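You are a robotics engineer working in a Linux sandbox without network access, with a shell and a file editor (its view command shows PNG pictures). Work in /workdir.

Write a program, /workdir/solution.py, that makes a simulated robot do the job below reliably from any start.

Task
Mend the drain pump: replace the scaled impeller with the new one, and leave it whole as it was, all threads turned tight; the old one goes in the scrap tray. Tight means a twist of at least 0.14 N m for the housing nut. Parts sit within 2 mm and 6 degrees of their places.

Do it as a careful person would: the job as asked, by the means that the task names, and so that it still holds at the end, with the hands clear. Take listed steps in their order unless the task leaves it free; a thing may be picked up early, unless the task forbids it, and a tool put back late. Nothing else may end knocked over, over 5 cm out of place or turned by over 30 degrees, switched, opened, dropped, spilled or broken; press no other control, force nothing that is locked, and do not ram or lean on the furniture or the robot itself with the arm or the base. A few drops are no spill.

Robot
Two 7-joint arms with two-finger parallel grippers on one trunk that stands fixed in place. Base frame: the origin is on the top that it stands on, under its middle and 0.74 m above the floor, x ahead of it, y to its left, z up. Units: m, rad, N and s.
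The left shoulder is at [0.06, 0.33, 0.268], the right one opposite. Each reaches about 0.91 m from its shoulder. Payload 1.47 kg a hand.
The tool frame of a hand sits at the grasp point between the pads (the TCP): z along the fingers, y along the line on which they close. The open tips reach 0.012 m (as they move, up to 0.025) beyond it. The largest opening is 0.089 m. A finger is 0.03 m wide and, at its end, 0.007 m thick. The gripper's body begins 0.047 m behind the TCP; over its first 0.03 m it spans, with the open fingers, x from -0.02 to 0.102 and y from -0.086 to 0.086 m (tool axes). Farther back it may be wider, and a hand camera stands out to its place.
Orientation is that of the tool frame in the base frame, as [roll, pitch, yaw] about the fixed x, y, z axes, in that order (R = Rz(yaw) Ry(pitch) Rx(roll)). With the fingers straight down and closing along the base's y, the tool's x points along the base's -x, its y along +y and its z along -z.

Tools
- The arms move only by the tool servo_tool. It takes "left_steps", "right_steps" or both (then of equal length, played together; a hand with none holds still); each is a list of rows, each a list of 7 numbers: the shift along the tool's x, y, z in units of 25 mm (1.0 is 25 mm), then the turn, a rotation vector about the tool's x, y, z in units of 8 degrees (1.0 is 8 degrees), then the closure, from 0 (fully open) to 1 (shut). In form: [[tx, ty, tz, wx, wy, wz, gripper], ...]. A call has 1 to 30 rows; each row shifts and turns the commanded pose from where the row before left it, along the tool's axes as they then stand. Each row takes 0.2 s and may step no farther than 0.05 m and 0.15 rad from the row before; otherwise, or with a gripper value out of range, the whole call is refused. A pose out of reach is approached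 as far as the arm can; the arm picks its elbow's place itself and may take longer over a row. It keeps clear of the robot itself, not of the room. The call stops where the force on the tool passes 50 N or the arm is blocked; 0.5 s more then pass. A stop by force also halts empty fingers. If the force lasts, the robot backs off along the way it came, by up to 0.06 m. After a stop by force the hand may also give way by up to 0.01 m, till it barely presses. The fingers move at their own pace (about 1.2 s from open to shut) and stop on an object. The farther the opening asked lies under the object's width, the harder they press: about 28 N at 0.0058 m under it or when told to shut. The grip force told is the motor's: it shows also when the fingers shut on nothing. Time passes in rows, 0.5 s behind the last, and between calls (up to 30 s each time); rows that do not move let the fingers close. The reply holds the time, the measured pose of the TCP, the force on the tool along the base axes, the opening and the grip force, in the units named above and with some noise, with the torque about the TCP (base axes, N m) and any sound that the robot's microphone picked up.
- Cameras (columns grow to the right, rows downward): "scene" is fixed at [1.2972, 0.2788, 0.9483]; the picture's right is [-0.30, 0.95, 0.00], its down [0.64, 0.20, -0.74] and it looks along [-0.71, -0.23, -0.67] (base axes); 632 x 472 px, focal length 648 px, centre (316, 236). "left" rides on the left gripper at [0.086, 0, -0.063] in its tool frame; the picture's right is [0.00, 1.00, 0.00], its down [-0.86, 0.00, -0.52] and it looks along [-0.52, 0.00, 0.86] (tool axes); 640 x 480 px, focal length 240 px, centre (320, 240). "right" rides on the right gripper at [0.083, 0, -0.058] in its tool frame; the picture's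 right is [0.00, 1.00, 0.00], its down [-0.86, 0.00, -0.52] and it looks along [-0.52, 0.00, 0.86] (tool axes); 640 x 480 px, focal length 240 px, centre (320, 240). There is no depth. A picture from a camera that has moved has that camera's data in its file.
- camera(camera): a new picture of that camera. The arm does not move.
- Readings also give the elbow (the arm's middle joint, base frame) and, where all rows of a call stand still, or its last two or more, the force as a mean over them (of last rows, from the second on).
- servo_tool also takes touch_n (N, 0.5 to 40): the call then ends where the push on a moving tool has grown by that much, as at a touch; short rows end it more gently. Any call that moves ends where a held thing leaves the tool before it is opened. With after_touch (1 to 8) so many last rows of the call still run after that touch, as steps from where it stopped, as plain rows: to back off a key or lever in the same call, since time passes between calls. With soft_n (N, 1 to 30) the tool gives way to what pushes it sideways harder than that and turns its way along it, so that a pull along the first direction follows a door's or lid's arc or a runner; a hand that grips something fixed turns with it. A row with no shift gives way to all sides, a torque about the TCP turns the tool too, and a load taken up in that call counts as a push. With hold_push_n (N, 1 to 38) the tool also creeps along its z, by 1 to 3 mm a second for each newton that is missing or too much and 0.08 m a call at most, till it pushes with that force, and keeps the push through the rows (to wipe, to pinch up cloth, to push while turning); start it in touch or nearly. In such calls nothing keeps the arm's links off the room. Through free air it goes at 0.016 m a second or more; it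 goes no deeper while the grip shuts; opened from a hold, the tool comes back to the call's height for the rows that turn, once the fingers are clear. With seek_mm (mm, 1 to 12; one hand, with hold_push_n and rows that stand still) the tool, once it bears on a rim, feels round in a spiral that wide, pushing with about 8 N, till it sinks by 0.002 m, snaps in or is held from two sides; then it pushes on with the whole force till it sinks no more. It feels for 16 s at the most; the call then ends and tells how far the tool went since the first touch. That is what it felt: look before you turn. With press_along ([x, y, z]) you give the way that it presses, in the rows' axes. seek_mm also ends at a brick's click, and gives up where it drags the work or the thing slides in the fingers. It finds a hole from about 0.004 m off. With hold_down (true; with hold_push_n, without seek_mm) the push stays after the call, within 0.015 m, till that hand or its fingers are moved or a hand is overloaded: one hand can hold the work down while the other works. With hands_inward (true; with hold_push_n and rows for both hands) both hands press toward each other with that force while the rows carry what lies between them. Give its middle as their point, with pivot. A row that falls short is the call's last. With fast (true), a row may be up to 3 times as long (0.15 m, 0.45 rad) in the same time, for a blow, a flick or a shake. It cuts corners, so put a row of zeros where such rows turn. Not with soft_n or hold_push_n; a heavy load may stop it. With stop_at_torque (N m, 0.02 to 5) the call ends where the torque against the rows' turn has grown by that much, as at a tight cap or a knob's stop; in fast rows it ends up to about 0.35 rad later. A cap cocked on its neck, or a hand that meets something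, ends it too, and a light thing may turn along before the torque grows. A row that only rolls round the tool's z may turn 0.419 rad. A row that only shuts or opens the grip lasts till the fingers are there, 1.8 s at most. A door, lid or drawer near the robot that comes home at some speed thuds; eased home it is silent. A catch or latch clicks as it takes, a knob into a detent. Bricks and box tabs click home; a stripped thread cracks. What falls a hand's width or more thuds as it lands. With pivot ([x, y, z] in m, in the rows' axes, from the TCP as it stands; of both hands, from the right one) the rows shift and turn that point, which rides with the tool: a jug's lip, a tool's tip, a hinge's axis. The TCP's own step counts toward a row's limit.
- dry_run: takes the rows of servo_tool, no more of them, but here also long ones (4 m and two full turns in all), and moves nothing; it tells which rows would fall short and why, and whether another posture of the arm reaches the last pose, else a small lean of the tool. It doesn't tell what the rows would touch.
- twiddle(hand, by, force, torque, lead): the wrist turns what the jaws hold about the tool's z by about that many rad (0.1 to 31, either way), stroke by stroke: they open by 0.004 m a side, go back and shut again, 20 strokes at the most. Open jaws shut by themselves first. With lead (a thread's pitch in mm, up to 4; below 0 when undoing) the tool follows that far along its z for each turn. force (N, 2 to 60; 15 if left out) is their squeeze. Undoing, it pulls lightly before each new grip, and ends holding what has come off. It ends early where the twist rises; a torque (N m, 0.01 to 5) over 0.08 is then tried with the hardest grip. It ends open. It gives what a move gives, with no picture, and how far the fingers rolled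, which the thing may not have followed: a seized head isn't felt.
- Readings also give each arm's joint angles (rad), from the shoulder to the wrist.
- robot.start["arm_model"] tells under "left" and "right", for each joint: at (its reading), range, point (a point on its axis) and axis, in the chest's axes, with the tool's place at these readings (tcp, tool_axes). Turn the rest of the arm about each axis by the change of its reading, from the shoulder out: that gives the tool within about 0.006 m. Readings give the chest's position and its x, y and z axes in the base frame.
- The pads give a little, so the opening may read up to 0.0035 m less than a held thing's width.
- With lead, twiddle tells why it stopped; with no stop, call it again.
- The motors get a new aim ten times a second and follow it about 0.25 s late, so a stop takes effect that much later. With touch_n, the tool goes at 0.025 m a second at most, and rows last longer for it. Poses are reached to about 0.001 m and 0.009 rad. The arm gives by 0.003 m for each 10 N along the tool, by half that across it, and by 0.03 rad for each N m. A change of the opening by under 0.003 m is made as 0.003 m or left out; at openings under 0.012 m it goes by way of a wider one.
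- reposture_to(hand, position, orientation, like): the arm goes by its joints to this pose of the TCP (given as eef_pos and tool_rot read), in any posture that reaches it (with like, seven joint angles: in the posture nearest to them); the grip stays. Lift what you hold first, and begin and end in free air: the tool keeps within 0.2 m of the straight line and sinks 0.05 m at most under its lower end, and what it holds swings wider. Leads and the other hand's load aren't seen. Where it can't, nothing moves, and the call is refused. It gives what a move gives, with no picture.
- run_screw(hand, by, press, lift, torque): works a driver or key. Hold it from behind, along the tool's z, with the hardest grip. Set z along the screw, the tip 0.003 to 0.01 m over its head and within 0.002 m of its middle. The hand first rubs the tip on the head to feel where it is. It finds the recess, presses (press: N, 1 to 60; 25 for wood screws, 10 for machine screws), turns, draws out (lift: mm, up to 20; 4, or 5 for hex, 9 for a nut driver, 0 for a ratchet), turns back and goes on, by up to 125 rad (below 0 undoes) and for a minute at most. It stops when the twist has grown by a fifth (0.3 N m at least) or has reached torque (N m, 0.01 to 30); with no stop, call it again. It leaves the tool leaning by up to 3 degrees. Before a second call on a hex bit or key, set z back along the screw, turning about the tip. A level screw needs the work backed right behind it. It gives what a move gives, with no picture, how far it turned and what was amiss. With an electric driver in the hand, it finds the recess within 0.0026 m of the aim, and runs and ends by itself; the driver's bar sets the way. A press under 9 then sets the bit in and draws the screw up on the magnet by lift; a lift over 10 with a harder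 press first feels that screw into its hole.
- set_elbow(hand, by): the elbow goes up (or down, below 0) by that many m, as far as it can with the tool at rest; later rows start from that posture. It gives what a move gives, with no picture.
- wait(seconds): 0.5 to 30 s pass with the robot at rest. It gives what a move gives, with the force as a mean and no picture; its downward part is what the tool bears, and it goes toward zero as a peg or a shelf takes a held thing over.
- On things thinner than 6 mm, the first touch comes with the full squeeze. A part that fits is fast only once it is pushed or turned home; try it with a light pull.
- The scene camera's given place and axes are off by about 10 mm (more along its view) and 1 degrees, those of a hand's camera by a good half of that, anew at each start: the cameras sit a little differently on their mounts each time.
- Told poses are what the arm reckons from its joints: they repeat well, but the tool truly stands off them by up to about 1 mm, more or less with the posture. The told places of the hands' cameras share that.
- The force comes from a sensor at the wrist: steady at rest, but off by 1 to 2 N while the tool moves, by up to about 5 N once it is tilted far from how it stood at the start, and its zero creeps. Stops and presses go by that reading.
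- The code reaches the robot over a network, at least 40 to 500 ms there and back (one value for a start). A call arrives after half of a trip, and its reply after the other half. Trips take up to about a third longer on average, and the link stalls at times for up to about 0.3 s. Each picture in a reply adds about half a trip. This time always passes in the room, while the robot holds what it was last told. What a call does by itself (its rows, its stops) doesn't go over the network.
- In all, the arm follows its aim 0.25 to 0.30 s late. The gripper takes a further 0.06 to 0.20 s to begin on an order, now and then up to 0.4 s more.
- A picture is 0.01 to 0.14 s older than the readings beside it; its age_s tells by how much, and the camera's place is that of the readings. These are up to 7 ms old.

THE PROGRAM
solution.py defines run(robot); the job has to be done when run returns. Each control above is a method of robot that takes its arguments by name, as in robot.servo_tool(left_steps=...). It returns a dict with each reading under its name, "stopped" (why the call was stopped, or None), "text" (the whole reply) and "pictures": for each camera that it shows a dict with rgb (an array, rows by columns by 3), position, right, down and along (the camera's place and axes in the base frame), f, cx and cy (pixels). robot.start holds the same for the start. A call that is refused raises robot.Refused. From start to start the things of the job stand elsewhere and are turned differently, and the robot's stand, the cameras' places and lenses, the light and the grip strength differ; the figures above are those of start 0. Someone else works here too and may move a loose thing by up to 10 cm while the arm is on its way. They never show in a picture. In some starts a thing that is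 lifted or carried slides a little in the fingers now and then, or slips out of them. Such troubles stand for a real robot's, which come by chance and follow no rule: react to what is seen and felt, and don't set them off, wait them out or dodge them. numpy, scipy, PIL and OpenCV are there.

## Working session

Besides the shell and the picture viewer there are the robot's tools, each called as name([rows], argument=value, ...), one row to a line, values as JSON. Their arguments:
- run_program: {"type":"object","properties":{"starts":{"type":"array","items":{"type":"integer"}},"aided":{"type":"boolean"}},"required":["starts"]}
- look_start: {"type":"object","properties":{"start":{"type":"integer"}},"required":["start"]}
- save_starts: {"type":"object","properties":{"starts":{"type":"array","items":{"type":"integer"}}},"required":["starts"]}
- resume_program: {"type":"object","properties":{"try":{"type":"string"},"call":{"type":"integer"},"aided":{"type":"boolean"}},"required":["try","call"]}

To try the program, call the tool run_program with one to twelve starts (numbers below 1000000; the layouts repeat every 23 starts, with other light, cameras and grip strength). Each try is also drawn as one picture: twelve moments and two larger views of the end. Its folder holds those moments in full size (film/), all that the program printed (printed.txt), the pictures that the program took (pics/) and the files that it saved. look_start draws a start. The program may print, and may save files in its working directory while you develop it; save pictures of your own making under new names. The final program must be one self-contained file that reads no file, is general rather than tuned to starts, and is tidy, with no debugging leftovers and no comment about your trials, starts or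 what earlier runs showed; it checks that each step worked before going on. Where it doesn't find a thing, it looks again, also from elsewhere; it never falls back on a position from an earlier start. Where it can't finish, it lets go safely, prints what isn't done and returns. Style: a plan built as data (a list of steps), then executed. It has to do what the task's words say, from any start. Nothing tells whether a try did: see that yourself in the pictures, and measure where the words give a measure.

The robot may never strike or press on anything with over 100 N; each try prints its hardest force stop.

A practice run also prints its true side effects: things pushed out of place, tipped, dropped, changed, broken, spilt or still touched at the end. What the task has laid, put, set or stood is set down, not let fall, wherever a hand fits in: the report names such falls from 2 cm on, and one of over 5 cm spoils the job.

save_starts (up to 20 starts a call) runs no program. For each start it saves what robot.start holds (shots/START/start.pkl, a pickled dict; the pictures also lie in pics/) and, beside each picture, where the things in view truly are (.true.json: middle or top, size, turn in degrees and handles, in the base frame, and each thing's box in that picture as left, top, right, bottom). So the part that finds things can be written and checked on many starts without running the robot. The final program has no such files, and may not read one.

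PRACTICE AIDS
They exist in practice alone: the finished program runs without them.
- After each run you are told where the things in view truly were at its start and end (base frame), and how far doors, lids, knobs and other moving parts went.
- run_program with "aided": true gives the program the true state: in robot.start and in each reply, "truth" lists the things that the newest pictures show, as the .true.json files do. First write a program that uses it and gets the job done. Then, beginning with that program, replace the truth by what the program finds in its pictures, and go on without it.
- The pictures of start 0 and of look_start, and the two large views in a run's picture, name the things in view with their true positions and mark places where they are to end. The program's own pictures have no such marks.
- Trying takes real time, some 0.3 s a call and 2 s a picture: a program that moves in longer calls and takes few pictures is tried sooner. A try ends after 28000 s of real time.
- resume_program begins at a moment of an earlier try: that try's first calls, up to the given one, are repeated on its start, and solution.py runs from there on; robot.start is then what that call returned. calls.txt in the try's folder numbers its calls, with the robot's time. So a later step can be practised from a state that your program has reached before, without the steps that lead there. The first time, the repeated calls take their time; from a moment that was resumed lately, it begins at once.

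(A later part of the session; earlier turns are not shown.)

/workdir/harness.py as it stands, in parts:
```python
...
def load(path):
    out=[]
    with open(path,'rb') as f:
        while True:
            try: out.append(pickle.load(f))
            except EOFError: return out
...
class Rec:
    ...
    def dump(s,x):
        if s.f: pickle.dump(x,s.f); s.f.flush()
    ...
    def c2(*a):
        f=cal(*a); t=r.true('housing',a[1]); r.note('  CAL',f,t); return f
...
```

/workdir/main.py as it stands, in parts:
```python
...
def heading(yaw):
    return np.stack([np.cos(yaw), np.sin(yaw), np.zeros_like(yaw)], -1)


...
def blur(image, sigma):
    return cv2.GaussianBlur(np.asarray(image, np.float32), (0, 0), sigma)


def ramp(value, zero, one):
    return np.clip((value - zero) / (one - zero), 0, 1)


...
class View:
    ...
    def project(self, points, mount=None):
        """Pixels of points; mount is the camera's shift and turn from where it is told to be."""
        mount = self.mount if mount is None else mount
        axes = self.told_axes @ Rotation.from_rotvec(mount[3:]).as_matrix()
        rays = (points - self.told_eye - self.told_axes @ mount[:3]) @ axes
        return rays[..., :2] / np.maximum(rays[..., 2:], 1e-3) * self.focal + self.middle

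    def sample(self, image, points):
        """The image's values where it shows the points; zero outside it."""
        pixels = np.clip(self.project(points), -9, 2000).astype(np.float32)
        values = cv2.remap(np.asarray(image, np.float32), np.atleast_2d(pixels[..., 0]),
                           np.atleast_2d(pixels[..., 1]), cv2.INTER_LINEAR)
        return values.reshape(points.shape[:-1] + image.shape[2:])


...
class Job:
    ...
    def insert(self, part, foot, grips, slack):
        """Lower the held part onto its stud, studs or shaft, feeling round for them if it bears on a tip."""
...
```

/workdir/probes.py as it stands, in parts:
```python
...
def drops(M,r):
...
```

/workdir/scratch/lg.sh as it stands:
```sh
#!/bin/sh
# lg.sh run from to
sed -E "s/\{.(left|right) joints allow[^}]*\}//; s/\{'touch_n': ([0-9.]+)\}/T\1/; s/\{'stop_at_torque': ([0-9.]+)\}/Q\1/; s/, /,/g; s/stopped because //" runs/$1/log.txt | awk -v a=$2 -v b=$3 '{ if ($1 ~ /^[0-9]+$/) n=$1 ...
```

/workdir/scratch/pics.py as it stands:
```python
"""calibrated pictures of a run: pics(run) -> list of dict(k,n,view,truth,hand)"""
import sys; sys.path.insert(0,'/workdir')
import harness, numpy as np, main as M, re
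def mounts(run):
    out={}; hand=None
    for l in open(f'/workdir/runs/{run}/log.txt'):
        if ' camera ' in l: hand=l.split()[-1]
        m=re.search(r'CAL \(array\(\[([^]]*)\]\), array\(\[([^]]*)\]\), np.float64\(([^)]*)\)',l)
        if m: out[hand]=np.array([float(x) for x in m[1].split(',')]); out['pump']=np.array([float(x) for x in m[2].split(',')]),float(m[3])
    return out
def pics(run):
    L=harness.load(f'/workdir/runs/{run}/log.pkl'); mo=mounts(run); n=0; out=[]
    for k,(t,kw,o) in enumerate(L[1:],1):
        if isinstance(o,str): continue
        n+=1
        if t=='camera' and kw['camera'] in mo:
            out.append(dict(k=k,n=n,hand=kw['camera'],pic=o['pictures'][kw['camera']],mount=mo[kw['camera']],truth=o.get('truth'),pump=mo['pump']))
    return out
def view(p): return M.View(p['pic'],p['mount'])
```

run_program(starts=[0,6,12,14,16,17,18,20], aided=true)

```text
start 0: the program ran to its end; ended at 494 s after 228 calls; force stops 0; side effects: dp nut2 on the floor; picture: runs/023_start0/film.png
truly, at the start (base frame, m): new impeller middle [0.275, -0.155, 0.013], turned -63.0 degrees; pump housing middle [0.375, 0.056, 0.085], turned 45.0 degrees; housing nut middle [0.335, 0.096, 0.08], turned 45.0 degrees; housing nut middle [0.356, 0.011, 0.08], turned 45.0 degrees; housing nut middle [0.42, 0.075, 0.08], turned 45.0 degrees; scrap tray top [0.505, 0.244, 0.004], turned 84.0 degrees; leaflet middle [0.243, 0.262, 0.133], turned 45.0 degrees; scrap tray middle [0.505, 0.244, 0.013], turned 84.0 degrees
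truly, at the end (base frame, m): 
[106 t200 drop first nut]   first nut table [ 0.396 -0.088  0.   ] ([0.392, -0.131, 0.015], 180, -15.0)
[152 t310 drop second nut]   second nut edge [0.435 0.006 0.   ] ([-0.197, -0.045, -0.73], 78, 172.0)
[192 t430 drop third nut]   third nut table [ 0.428 -0.072  0.   ] None
[206 t455 drop housing]   housing top [0.377 0.066 0.   ] None
[222 t485 drop new]   new impeller table [ 0.3   -0.072  0.   ] None
[225 t491 drop old]   the fingers met something on their way down to the scaled impeller
[228 t494 drop old]   the fingers met something on their way down to the scaled impeller
[228 t494 drop old] The pump is mended.
end t 494.2 calls 228 cpu 29

start 6: the program ran to its end; ended at 684 s after 285 calls; force stops 0; side effects: none; picture: runs/023_start6/film.png
truly, at the start (base frame, m): new impeller middle [0.211, -0.172, 0.013], turned -145.0 degrees; pump housing middle [0.176, 0.155, 0.085], turned 90.0 degrees; housing nut middle [0.119, 0.155, 0.08], turned 90.0 degrees; housing nut middle [0.194, 0.11, 0.08], turned 90.0 degrees; housing nut middle [0.194, 0.2, 0.08], turned 90.0 degrees; scrap tray top [0.035, 0.167, 0.004], turned 90.0 degrees
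truly, at the end (base frame, m): new impeller middle [0.315, 0.271, 0.013], turned 19.0 degrees; pump housing middle [0.184, 0.151, 0.098], turned 84.0 degrees; housing nut middle [0.321, 0.192, 0.01], turned 35.0 degrees; housing nut middle [0.294, 0.212, 0.015], turned 71.0 degrees; housing nut middle [0.177, 0.218, 0.027], turned -141.0 degrees; scrap tray top [0.031, 0.167, 0.004], turned 91.0 degrees; scrap tray middle [0.031, 0.167, 0.013], turned 91.0 degrees; leaflet middle [-0.151, 0.26, 0.133], turned 94.0 degrees
[106 t241 drop first nut]   first nut table [0.284 0.248 0.   ] ([0.321, 0.192, 0.01], 78, 35.0)
[159 t378 drop second nut]   second nut edge [0.19 0.2  0.  ] ([0.177, 0.218, 0.027], 180, -141.0)
[207 t507 drop third nut]   third nut table [0.284 0.248 0.   ] ([0.294, 0.212, 0.015], 180, 71.0)
[230 t555 drop housing]   housing top [0.182 0.15  0.   ] ([0.184, 0.151, 0.098], 13, 84.0)
[239 t574 drop new]   the new impeller has been moved
[277 t665 drop new]   new impeller table [0.316 0.264 0.   ] ([0.315, 0.271, 0.013], 0, 19.0)
[283 t679 drop old]   the scaled impeller is out of reach
[285 t684 drop old]   the scaled impeller is out of reach
[285 t684 drop old] The pump is mended.
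end t 683.9 calls 285 cpu 12

start 12: the program ran to its end; ended at 579 s after 284 calls; force stops 0; side effects: dp old was dropped, not set down; picture: runs/023_start12/film.png
truly, at the start (base frame, m): new impeller middle [0.162, -0.173, 0.013], turned 114.0 degrees; pump housing middle [0.176, -0.045, 0.085], turned 90.0 degrees; housing nut middle [0.119, -0.045, 0.08], turned 90.0 degrees; housing nut middle [0.194, -0.09, 0.08], turned 90.0 degrees; housing nut middle [0.194, 0.0, 0.08], turned 90.0 degrees; scaled impeller middle [0.17, -0.045, 0.073], turned 90.0 degrees; scrap tray top [0.215, 0.189, 0.004], turned 58.0 degrees; scrap tray middle [0.215, 0.189, 0.013], turned 58.0 degrees
truly, at the end (base frame, m): pump housing middle [0.286, 0.035, 0.039], turned 115.0 degrees; housing nut middle [0.223, 0.002, 0.021], turned 137.0 degrees; housing nut middle [0.275, -0.026, 0.01], turned 72.0 degrees; housing nut middle [0.251, 0.129, 0.01], turned -27.0 degrees; scaled impeller middle [0.26, -0.316, 0.013], turned 74.0 degrees
[107 t210 drop first nut]   first nut table [ 0.316 -0.04   0.   ] ([0.226, 0.002, 0.021], 71, 79.0)
[155 t320 drop second nut]   second nut edge [0.232 0.007 0.   ] ([0.251, 0.129, 0.01], 79, -27.0)
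[202 t435 drop third nut]   third nut table [ 0.316 -0.04   0.   ] ([0.275, -0.026, 0.01], 79, 72.0)
[226 t475 drop housing]   housing top [ 0.184 -0.01   0.   ] ([0.286, 0.035, 0.039], 15, 115.0)
[253 t521 drop new]   new impeller edge [0.152 0.011 0.   ] ([0.139, 0.09, 0.014], 136, 138.0)
[278 t568 drop old]   scaled impeller table [ 0.268 -0.296  0.   ] ([0.26, -0.316, 0.013], 0, 74.0)
[284 t579 drop old] The pump is mended.
end t 578.6 calls 284 cpu 11

start 14: the program ran to its end; ended at 514 s after 237 calls; force stops 0; side effects: dp nut2 on the floor; picture: runs/023_start14/film.png
truly, at the start (base frame, m): new impeller middle [0.223, -0.217, 0.013], turned 156.0 degrees; pump housing middle [0.126, -0.095, 0.085], turned 90.0 degrees; housing nut middle [0.069, -0.095, 0.08], turned 90.0 degrees; housing nut middle [0.144, -0.14, 0.08], turned 90.0 degrees; housing nut middle [0.144, -0.05, 0.08], turned 90.0 degrees; scrap tray top [0.232, 0.152, 0.004], turned 78.0 degrees; scrap tray middle [0.232, 0.152, 0.013], turned 78.0 degrees
truly, at the end (base frame, m): new impeller middle [0.268, -0.264, 0.013], turned 166.0 degrees; pump housing middle [0.135, -0.084, 0.101], turned 32.0 degrees; housing nut middle [0.207, 0.02, 0.015], turned 67.0 degrees; housing nut middle [0.298, -0.178, 0.01], turned 37.0 degrees; scrap tray top [0.232, 0.152, 0.004], turned 78.0 degrees; scrap tray middle [0.232, 0.152, 0.013], turned 78.0 degrees
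[101 t204 drop first nut]   first nut table [ 0.236 -0.008  0.   ] ([0.207, 0.02, 0.015], 180, 67.0)
[150 t324 drop second nut]   second nut edge [ 0.169 -0.134  0.   ] ([1.516, -1.17, -0.73], 78, -55.0)
[190 t427 drop third nut]   third nut table [ 0.268 -0.28   0.   ] ([0.298, -0.178, 0.01], 78, 37.0)
[201 t449 drop housing]   the left arm has no clear way
[212 t466 drop housing]   housing top [ 0.124 -0.073  0.   ] ([0.135, -0.084, 0.101], 10, 32.0)
[222 t485 drop new]   the new impeller has been moved
[231 t500 drop new]   the left arm has no clear way
[235 t510 drop old]   the scaled impeller is out of reach
[237 t514 drop old]   the scaled impeller is out of reach
[237 t514 drop old] The pump is mended.
end t 514.0 calls 237 cpu 11

start 16: the program ran to its end; ended at 615 s after 252 calls; force stops 0; side effects: dp housing is still touched; picture: runs/023_start16/film.png
truly, at the start (base frame, m): new impeller middle [0.276, -0.368, 0.013], turned -143.0 degrees; pump housing middle [0.176, -0.145, 0.085], turned 90.0 degrees; housing nut middle [0.119, -0.145, 0.08], turned 90.0 degrees; housing nut middle [0.194, -0.19, 0.08], turned 90.0 degrees; housing nut middle [0.194, -0.1, 0.08], turned 90.0 degrees; scaled impeller middle [0.17, -0.145, 0.073], turned 90.0 degrees; scrap tray top [0.054, 0.143, 0.004], turned 101.0 degrees
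truly, at the end (base frame, m): 
[106 t240 drop first nut]   first nut table [0.236 0.12  0.   ] ([0.176, 0.074, 0.01], 78, 93.0)
[156 t380 drop second nut]   second nut edge [ 0.13  -0.085  0.   ] ([0.159, 0.072, 0.01], 78, -11.0)
[192 t489 un]   the third nut slipped out of the fingers
[194 t492 drop third nut]   the third nut is out of reach
[194 t492 drop third nut]   the third nut is out of reach
[200 t506 drop housing]   the housing is stuck
[218 t542 drop housing]   housing top [ 0.17  -0.146  0.   ] None
[246 t604 drop new]   new impeller edge [ 0.217 -0.173  0.   ] None
[249 t611 drop old]   the fingers met something on their way down to the scaled impeller
[252 t615 drop old]   the fingers met something on their way down to the scaled impeller
[252 t615 drop old] The pump is mended.
end t 615.0 calls 252 cpu 11

start 17: the program ran to its end; ended at 563 s after 254 calls; force stops 0; side effects: dp old was dropped, not set down; picture: runs/023_start17/film.png
truly, at the start (base frame, m): new impeller middle [0.154, -0.229, 0.013], turned 179.0 degrees; pump housing middle [0.126, -0.095, 0.085], turned 90.0 degrees; housing nut middle [0.069, -0.095, 0.08], turned 90.0 degrees; housing nut middle [0.144, -0.14, 0.08], turned 90.0 degrees; housing nut middle [0.144, -0.05, 0.08], turned 90.0 degrees; scrap tray top [0.108, 0.156, 0.004], turned 83.0 degrees
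truly, at the end (base frame, m): new impeller middle [0.155, -0.226, 0.013], turned 178.0 degrees; pump housing middle [0.104, -0.211, 0.042], turned 137.0 degrees; housing nut middle [0.175, -0.197, 0.01], turned 175.0 degrees; housing nut middle [0.176, 0.066, 0.01], turned -14.0 degrees; scaled impeller middle [0.169, -0.002, 0.014], turned -149.0 degrees; scrap tray top [0.108, 0.156, 0.004], turned 83.0 degrees; scrap tray middle [0.108, 0.156, 0.013], turned 83.0 degrees; leaflet middle [-0.172, -0.12, 0.133], turned 90.0 degrees
[100 t212 drop first nut]   first nut table [ 0.236 -0.184  0.   ] ([0.174, -0.197, 0.01], 78, 176.0)
[148 t336 drop second nut]   second nut edge [ 0.115 -0.014  0.   ] ([0.174, 0.065, 0.01], 78, -14.0)
[195 t457 drop third nut]   third nut table [ 0.236 -0.184  0.   ] ([0.11, -0.205, 0.01], 79, 77.0)
[212 t492 drop housing]   the left arm has no clear way
[223 t506 drop housing]   housing edge [ 0.12  -0.179  0.   ] ([0.104, -0.211, 0.042], 15, 137.0)
[233 t526 drop new]   the new impeller is out of reach
[233 t526 drop new]   the new impeller is out of reach
[247 t554 drop old]   scaled impeller edge [ 0.092 -0.028  0.   ] ([0.169, -0.002, 0.014], 136, -149.0)
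[253 t562 drop old] The pump is mended.
end t 562.5 calls 253 cpu 10

start 18: the program ran to its end; ended at 710 s after 296 calls; force stops 0; side effects: dp old was dropped, not set down; picture: runs/023_start18/film.png
truly, at the start (base frame, m): new impeller middle [0.209, -0.437, 0.013], turned -170.0 degrees; pump housing middle [0.176, -0.145, 0.085], turned 90.0 degrees; housing nut middle [0.119, -0.145, 0.08], turned 90.0 degrees; housing nut middle [0.194, -0.19, 0.08], turned 90.0 degrees; housing nut middle [0.194, -0.1, 0.08], turned 90.0 degrees; scaled impeller middle [0.17, -0.145, 0.073], turned 90.0 degrees; scrap tray top [0.061, 0.136, 0.004], turned 94.0 degrees
truly, at the end (base frame, m): new impeller middle [0.328, -0.226, 0.013], turned -78.0 degrees; pump housing middle [0.116, -0.031, 0.032], turned 61.0 degrees; housing nut middle [0.098, -0.254, 0.01], turned 60.0 degrees; scaled impeller middle [0.339, -0.158, 0.013], turned 120.0 degrees
[106 t237 drop first nut]   first nut table [0.236 0.121 0.   ] ([0.143, 0.042, 0.01], 78, 147.0)
[159 t383 drop second nut]   second nut edge [ 0.188 -0.197  0.   ] ([0.098, -0.254, 0.01], 78, 60.0)
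[199 t497 drop third nut]   third nut table [0.235 0.12  0.   ] ([0.136, 0.072, 0.01], 78, -30.0)
[219 t540 drop housing]   housing edge [ 0.126 -0.098  0.   ] ([0.116, -0.031, 0.032], 6, 61.0)
[267 t647 drop new]   new impeller table [ 0.3   -0.216  0.   ] ([0.328, -0.226, 0.013], 0, -78.0)
[290 t698 drop old]   scaled impeller table [ 0.316 -0.152  0.   ] ([0.339, -0.158, 0.013], 0, 120.0)
[296 t709 drop old] The pump is mended.
end t 709.1 calls 296 cpu 12

start 20: the program ran to its end; ended at 624 s after 295 calls; force stops 0; side effects: dp old on the floor; dp old was dropped, not set down; picture: runs/023_start20/film.png
truly, at the start (base frame, m): new impeller middle [0.256, -0.232, 0.013], turned 3.0 degrees; pump housing middle [0.176, 0.055, 0.085], turned 90.0 degrees; housing nut middle [0.119, 0.055, 0.08], turned 90.0 degrees; housing nut middle [0.194, 0.01, 0.08], turned 90.0 degrees; housing nut middle [0.194, 0.1, 0.08], turned 90.0 degrees; scrap tray top [0.206, 0.307, 0.004], turned -58.0 degrees; scrap tray middle [0.206, 0.307, 0.013], turned -58.0 degrees
truly, at the end (base frame, m): new impeller middle [0.21, 0.181, 0.014], turned -3.0 degrees; pump housing middle [0.277, -0.009, 0.051], turned 45.0 degrees; housing nut middle [0.321, -0.037, 0.01], turned 61.0 degrees; housing nut middle [0.079, -0.063, 0.01], turned 130.0 degrees; housing nut middle [0.016, 0.062, 0.01], turned -6.0 degrees; scaled impeller middle [1.043, -0.128, -0.726], turned 25.0 degrees; scrap tray top [0.206, 0.307, 0.004], turned -58.0 degrees; scrap tray middle [0.206, 0.307, 0.013], turned -58.0 degrees
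[105 t211 drop first nut]   first nut table [0.317 0.056 0.   ] ([0.307, -0.025, 0.01], 78, -5.0)
[156 t332 drop second nut]   second nut edge [0.112 0.035 0.   ] ([0.016, 0.062, 0.01], 78, -6.0)
[205 t451 drop third nut]   third nut top [0.174 0.058 0.   ] ([0.079, -0.063, 0.01], 78, 130.0)
[226 t488 drop housing]   housing edge [0.25 0.03 0.  ] ([0.276, -0.007, 0.051], 32, 45.0)
[272 t581 drop new]   new impeller edge [0.247 0.071 0.   ] ([0.21, 0.181, 0.014], 136, -3.0)
[295 t624 drop old]   scaled impeller edge [0.251 0.036 0.   ] ([1.043, -0.128, -0.726], 136, 25.0)
[295 t624 drop old] The pump is mended.
end t 623.9 calls 295 cpu 12
```

```bash
cd /workdir; cat >> scratch/pics.py <<'E'
def tagged(run):
    tags={}; last=None
    for l in open(f'/workdir/runs/{run}/log.txt'):
        if l.startswith(('SIDE','FAR','NEAR')): last=l.strip()
        elif ' camera ' in l:
            if last: tags[int(l.split()[0])]=last
            last=None
    out=[p for p in pics(run) if p['n'] in tags]
    for p in out: p['tag']=tags[p['n']]; p['run']=run
    return out
E
python3 - <<'E'
import sys; sys.path.insert(0,'/workdir/scratch')
from pics import *
import cv2,pickle
A=[p for s in (0,6,12,14,16,17,18,20) for p in tagged(f'023_start{s}')]
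pickle.dump(A,open('scratch/drops.pkl','wb')); print(len(A))
T=[]
for p in A:
    if p['tag']!='SIDE' or p['run'] not in('023_start12','023_start20'): continue
    v=view(p); c,yaw=p['pump']; S=3
    px=v.project(c+0.04*M.UP); x,y=px.astype(int); im=np.pad(v.rgb,((200,200),(200,200),(0,0)))[y+90:y+310,x+90:x+310]
    im=cv2.resize(np.clip(im*1.4,0,255).astype(np.uint8),None,fx=S,fy=S,interpolation=cv2.INTER_CUBIC)
    def poly(P,col): cv2.polylines(im,[(((v.project(P)-[x-110,y-110]+0.5)*S-0.5)*16).astype(np.int32)],True,col,1,cv2.LINE_AA,4)
    u,w=M.heading(yaw),M.heading(yaw+np.pi/2)
    for z in (0,0.008): poly(c+z*M.UP+np.array([a*u+b*w for a,b in((1,1),(1,-1),(-1,-1),(-1,1))])*0.065,(0,255,0))
    for r,z in((0.063,0.052),(0.04,0.008)): poly(c+z*M.UP+r*M.heading(np.arange(40)*np.pi/20),(255,0,255))
    T.append(im)
T=T[:6]; T+=[T[0]*0]*(-len(T)%3)
cv2.imwrite('scratch/c.png',np.vstack([np.hstack(T[i:i+3]) for i in range(0,len(T),3)])[:,:,::-1])
E
sh scratch/lg.sh 023_start16 186 202 220
```

```text
246
186 t470 l servo 1r dz0.0 roll0.00 g1.00  p [0.1937,-0.1903,0.1104] q [0.93,0.39,0.43,1.92,-0.21,0.87,-2.26] F [-0.9,-1.5,-0.1] Tz 0.01 w 0.0215 27.7   
187 t474 l servo 15r dz-0.8 roll-4.80 g1.00  p [0.1934,-0.1909,0.111] q [1.58,0.37,-0.29,1.93,0.14,0.85,2.31] F [-1.0,-2.9,-0.1] Tz -0.02 w 0.0212 27.7   
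188 t479 l servo 15r dz0.8 roll4.80 g0.63  p [0.1941,-0.1907,0.1105] q [0.92,0.39,0.44,1.92,-0.22,0.87,-2.25] F [0.1,0.1,0.0] Tz 0.01 w 0.0331 0.1   
189 t480 l servo 1r dz0.0 roll0.00 g1.00  p [0.194,-0.1908,0.1105] q [0.92,0.39,0.44,1.92,-0.22,0.87,-2.24] F [-0.2,-0.6,0.0] Tz 0.01 w 0.0215 27.9   
190 t484 l servo 15r dz-0.8 roll-4.80 g1.00  p [0.1938,-0.1902,0.1114] q [1.58,0.37,-0.28,1.93,0.13,0.86,2.31] F [-1.1,-1.9,-0.2] Tz 0.01 w 0.0215 27.9   
191 t487 l servo 8r dz-5.0 roll0.00 g1.00 T4 p [0.1942,-0.1901,0.1154] q [1.58,0.36,-0.28,1.93,0.13,0.87,2.31] F [0.1,0.0,-0.5] Tz 0.0 w 0.0215 27.7   
192 t489 l servo 3r dz-40.0 roll0.00 g1.00  p [0.1942,-0.1899,0.1565] q [1.58,0.3,-0.29,1.88,0.1,0.97,2.33] F [0.2,0.2,-0.1] Tz 0.0 w 0.0 13.0 !row 3: the held thing left the tool  HELD [0.1,-0.4,45.6] tilt 0
##   the third nut slipped out of the fingers
## drop third nut
193 t492 l repos like[1.36,0.16,0.0,2.02,0.0,0.96,0.58]  p [0.1623,-0.1581,0.1697] q [1.4,0.16,-0.03,2.02,0.01,0.96,0.57] F [0.1,0.3,-0.1] Tz 0.0 w 0.0 20.2   
194 camera left
  LOC third nut lost 0.13 err ([-13.2,12.6,-71.5],'') off [-0.2,-0.1,71.5] tilt 0 MISS
##   the third nut is out of reach
##   the third nut is out of reach
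## drop housing
195 t495 l servo 1r dz0.0 roll0.00 g0.41  p [0.1623,-0.1582,0.1695] q [1.4,0.16,-0.03,2.02,0.01,0.96,0.57] F [0.1,0.2,-0.1] Tz -0.01 w 0.0516 0.2   
196 t498 l repos like[1.34,0.12,0.0,2.07,0.0,0.95,-0.76]  p [0.1706,-0.1448,0.171] q [1.26,0.12,0.08,2.07,-0.02,0.95,-0.75] F [0.1,0.0,0.0] Tz 0.0 w 0.0516 0.0   
197 t501 l servo 3r dz55.0 roll-0.00 g0.41 T6 p [0.1708,-0.1445,0.116] q [1.26,0.2,0.09,2.13,-0.03,0.8,-0.74] F [0.2,0.1,0.0] Tz 0.01 w 0.0516 0.2   
198 t503 l servo 1r dz0.0 roll0.00 g1.00  p [0.1708,-0.1445,0.116] q [1.26,0.2,0.09,2.13,-0.03,0.8,-0.74] F [0.1,0.0,0.1] Tz -0.01 w 0.0319 28.3   
199 t505 l servo 3r dz-55.0 roll-0.00 g1.00 T20 p [0.1704,-0.1434,0.1224] q [1.25,0.2,0.09,2.12,-0.02,0.83,-0.74] F [0.0,0.0,-1.8] Tz -0.01 w 0.0319 28.1 !row 1: the force on the tool changed by as much as was asked  HEL
200 t506 l servo 1r dz0.0 roll0.00 g0.51  p [0.1707,-0.1442,0.1228] q [1.25,0.19,0.09,2.13,-0.03,0.82,-0.74] F [0.1,0.2,0.0] Tz 0.0 w 0.0444 0.1   
##   the housing is stuck
201 t508 l servo 1r dz0.0 roll0.00 g0.36  p [0.1707,-0.1442,0.1227] q [1.25,0.19,0.09,2.13,-0.03,0.82,-0.74] F [0.1,0.2,-0.1] Tz 0.0 w 0.0563 0.0   
202 t511 l servo 3r dz-50.0 roll0.00 g0.36 T15 p [0.1707,-0.144,0.1729] q [1.24,0.12,0.11,2.07,-0.02,0.96,-0.74] F [0.1,0.2,-0.1] Tz 0.0 w 0.0563 0.1   
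```

View /workdir/scratch/c.png

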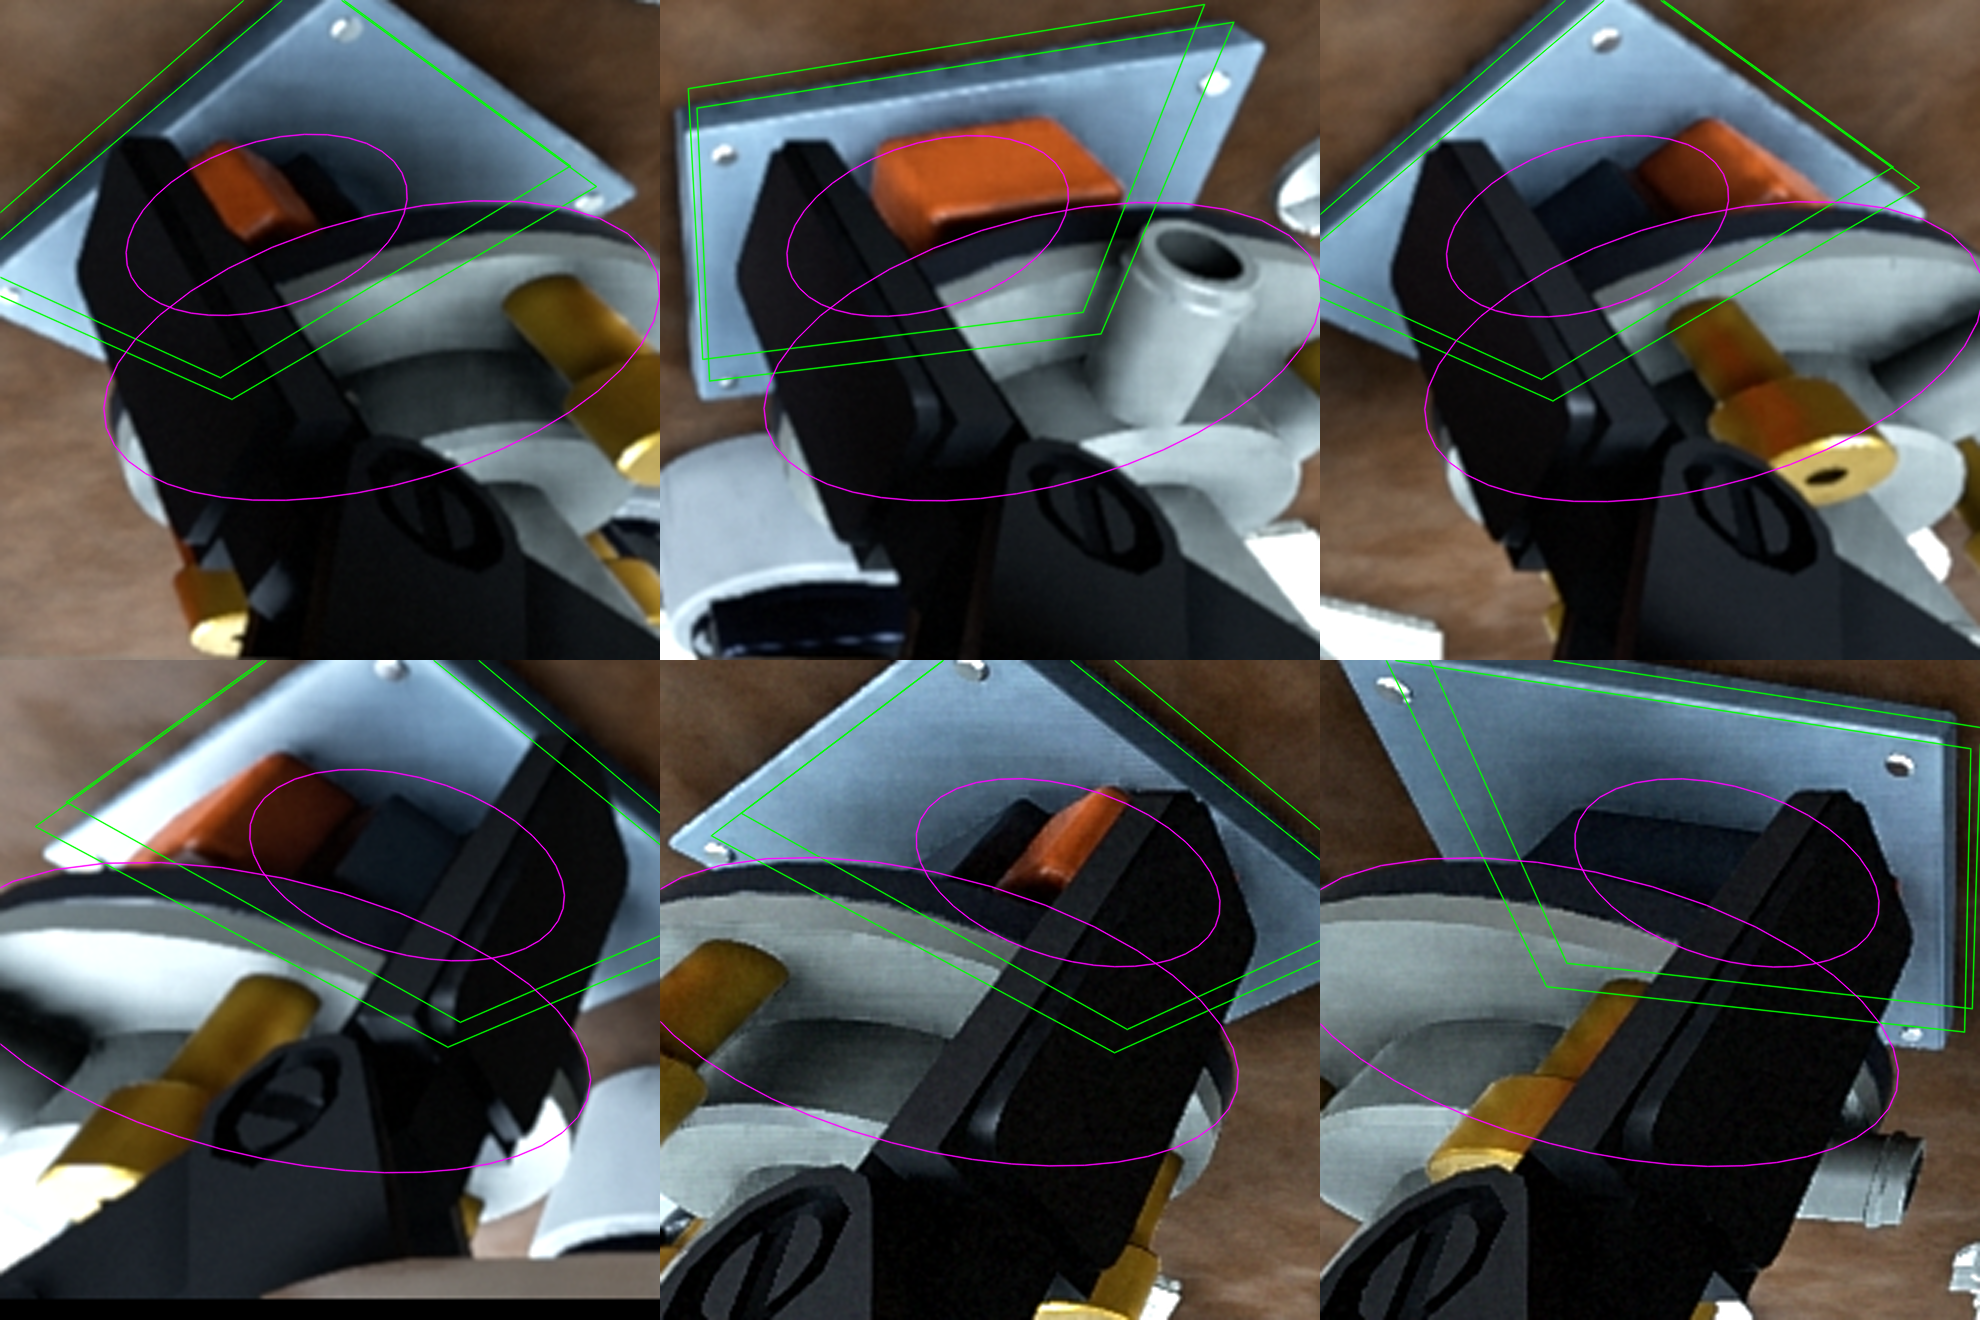

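```bash
cd /workdir; python3 - <<'E'
import sys; sys.path.insert(0,'/workdir/scratch')
from pics import *
import cv2,pickle
A=pickle.load(open('scratch/drops.pkl','rb'))
T=[]
for p in A:
    if p['tag']!='SIDE' or p['run'] not in('023_start12','023_start20'): continue
    v=view(p); c,yaw=p['pump']
    u,w=M.heading(yaw),M.heading(yaw+np.pi/2); g=np.arange(-200,200)*0.0005
    P=c+0.012*M.UP+g[None,:,None]*u+g[:,None,None]*w
    im=np.clip(v.sample(v.rgb,P)*1.3,0,255).astype(np.uint8)
    for a in (-0.07,-0.06,0.06,0.07):
        k=int(round(a/0.0005))+200; im[k,::4]=(255,255,0); im[::4,k]=(255,255,0)
    T.append(im)
T=T[:8]; T+=[T[0]*0]*(-len(T)%4)
cv2.imwrite('scratch/c.png',np.vstack([np.hstack(T[i:i+4]) for i in range(0,len(T),4)])[:,:,::-1])
# near crops
def tr(p,name,near):
    key={'housing':'pump housing'}.get(name,'housing nut' if 'nut' in name else name)
    c=[t for t in p['truth'] if t['name']==key and 'centre' in t]
    return min(c,key=lambda t:np.linalg.norm(np.array(t['centre'])[:2]-near[:2])) if c else None
T=[];F=[]
for p in A:
    if p['tag'].startswith('NEAR') and 'nut' in p['tag']:
        v=view(p); t=tr(p,'nut',v.eye-0.04*v.told_axes[:,1]*-1)
        if not t: continue
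        x,y=v.project(np.array(t['centre'])).astype(int)
        if not(40<x<600 and 40<y<440): continue
        im=v.rgb[y-40:y+40,x-40:x+40]; T.append(np.hstack([cv2.resize(np.clip(im*1.4,0,255).astype(np.uint8),(160,160),interpolation=cv2.INTER_CUBIC),cv2.resize(np.repeat((v.brass[y-40:y+40,x-40:x+40]*255).astype(np.uint8)[...,None],3,2),(160,160))]))
print(len(T));T=T[:48]; T+=[T[0]*0]*(-len(T)%6)
cv2.imwrite('scratch/c2.png',np.vstack([np.hstack(T[i:i+6]) for i in range(0,len(T),6)])[:,:,::-1])
E
```

```text
54
```

View /workdir/scratch/c.png

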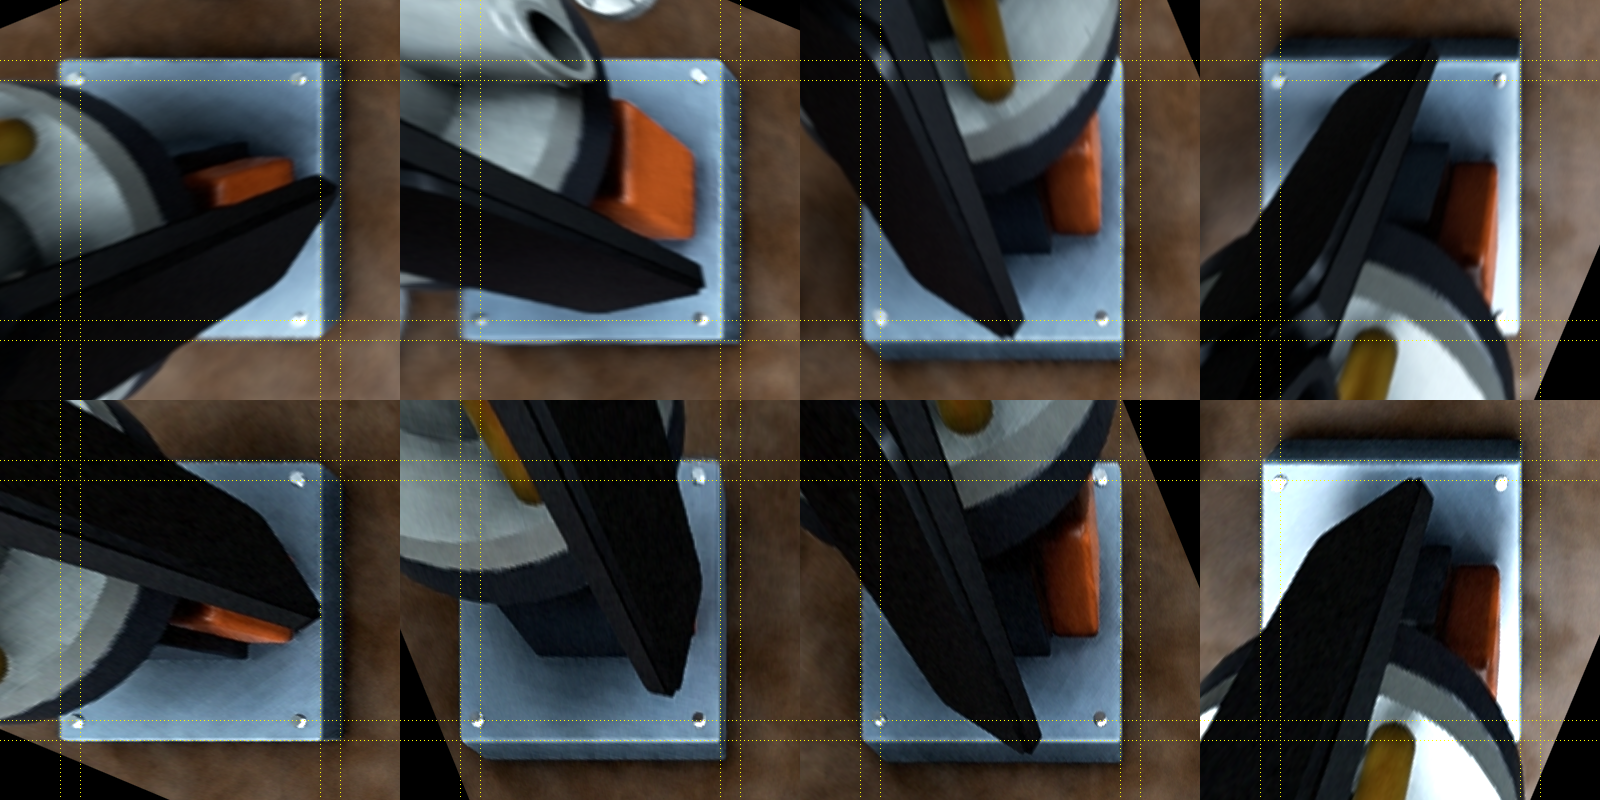

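View /workdir/scratch/c2.png

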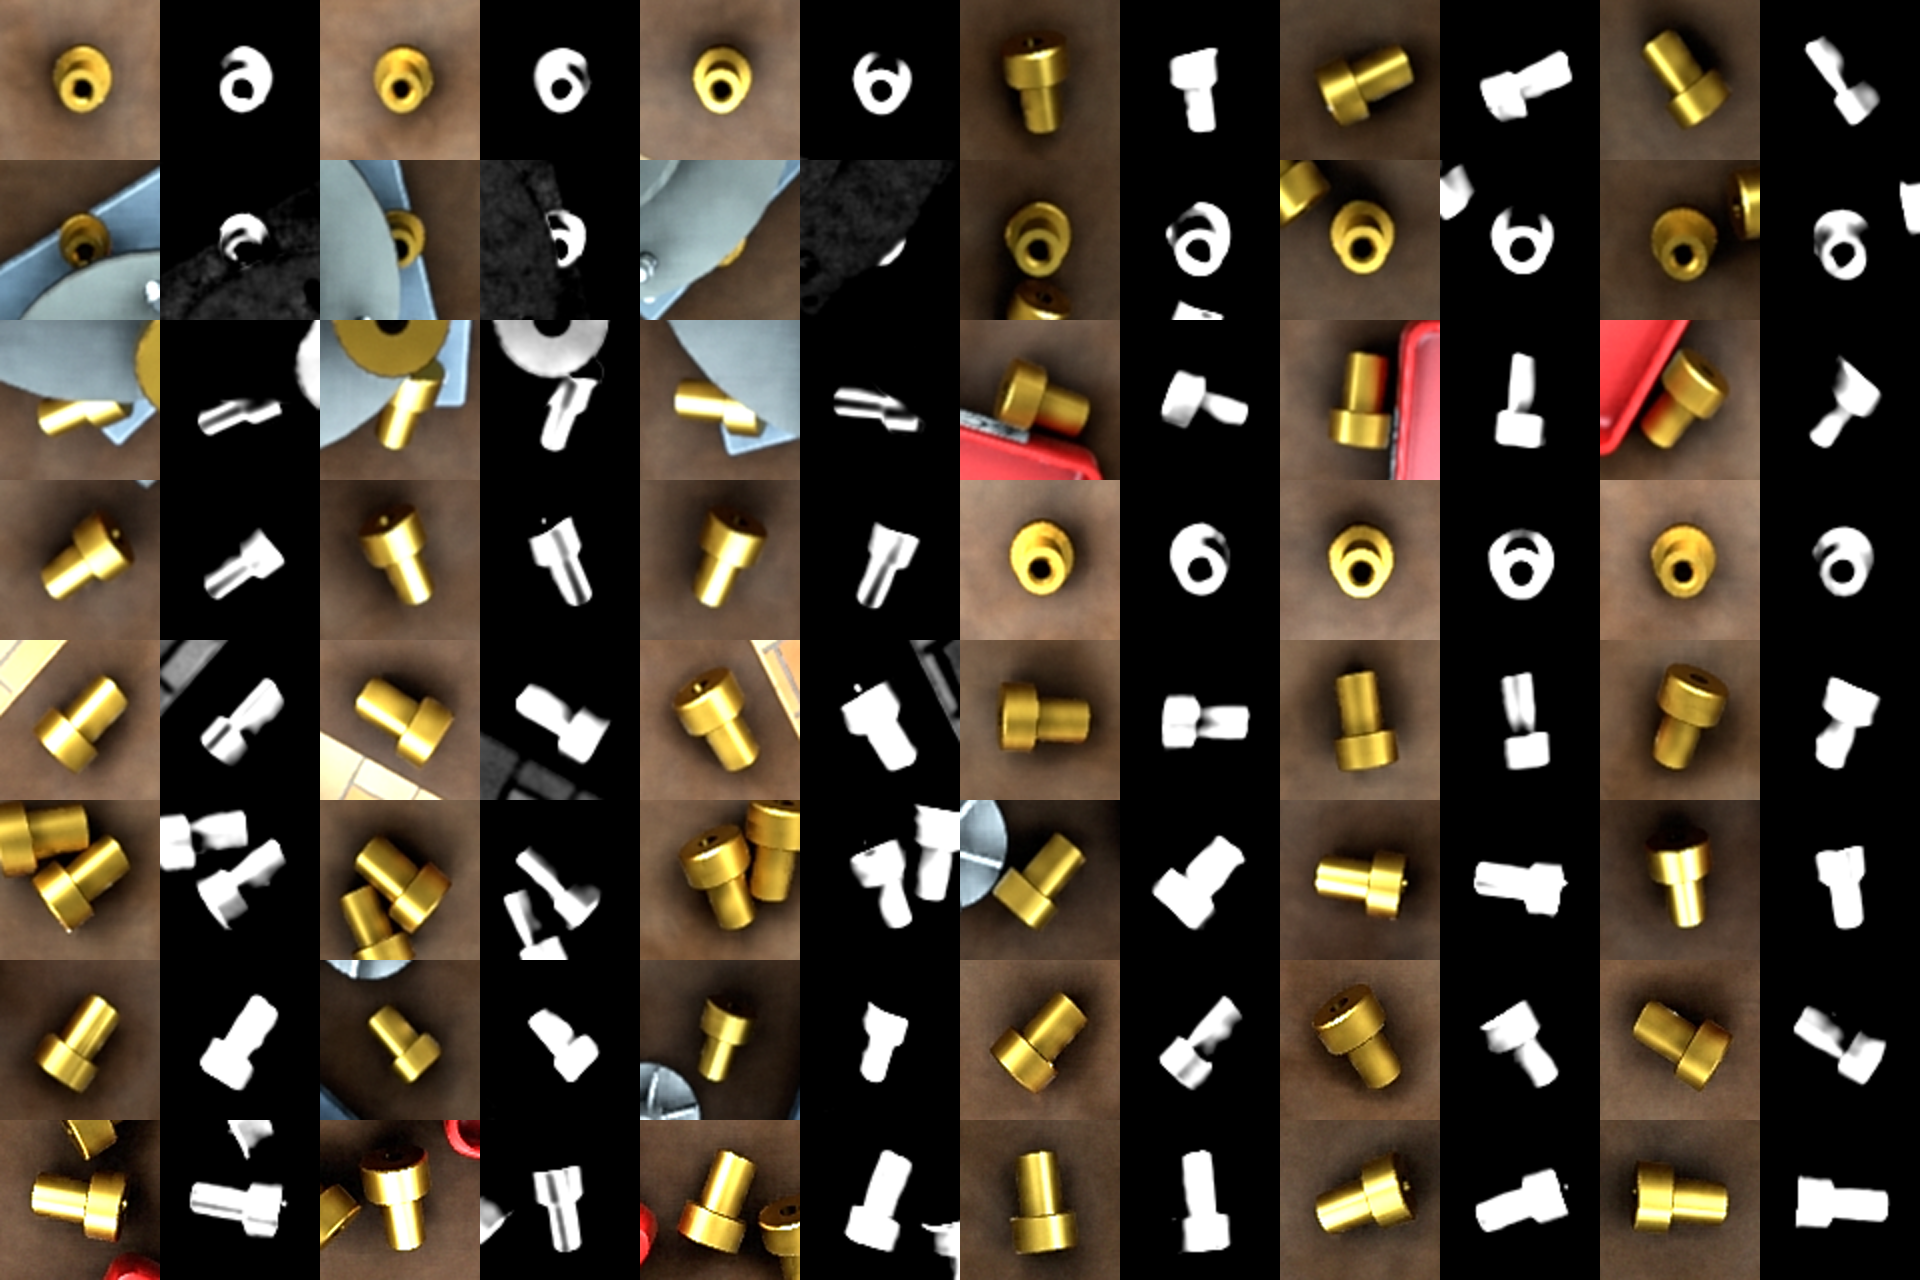

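```bash
cd /workdir; cat >> scratch/pics.py <<'E'
def tr(p,name,near):
    key={'housing':'pump housing'}.get(name,'housing nut' if 'nut' in name else name)
    c=[t for t in p['truth'] if t['name']==key and 'centre' in t]
    return min(c,key=lambda t:np.linalg.norm(np.array(t['centre'])[:2]-near[:2])) if c else None
def sheet(T,n,out):
    import cv2
    T=T+[T[0]*0]*(-len(T)%n); cv2.imwrite(out,np.vstack([np.hstack(T[i:i+n]) for i in range(0,len(T),n)])[:,:,::-1])
E
python3 - <<'E'
import sys; sys.path.insert(0,'/workdir/scratch')
from pics import *
import cv2,pickle
A=pickle.load(open('scratch/drops.pkl','rb'))
for names,half,out in ((('new impeller','scaled impeller'),65,'c'),(('housing',),140,'c2')):
  T=[]
  for p in A:
    nm=p['tag'][5:]
    if p['tag'].startswith('NEAR') and nm in names:
        v=view(p); t=tr(p,nm,v.eye)
        if not t: continue
        x,y=v.project(np.array(t['centre'])).astype(int)
        if not(0<x<640 and 0<y<480): continue
        f=v.pale if 'scaled' not in nm else M.ramp(np.abs(v.light - M.blur(v.light, 3)), 0.04, 0.15)
        cr=lambda im: cv2.resize(np.clip(np.pad(im,((200,200),(200,200),(0,0)))[y+200-half:y+200+half,x+200-half:x+200+half],0,255).astype(np.uint8),(240,240),interpolation=cv2.INTER_CUBIC)
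        T.append(np.hstack([cr(v.rgb*1.3),cr(np.repeat(f[...,None]*255,3,2))]))
  sheet(T[:24],4,f'scratch/{out}.png')
E
```

```text
(no output)
```

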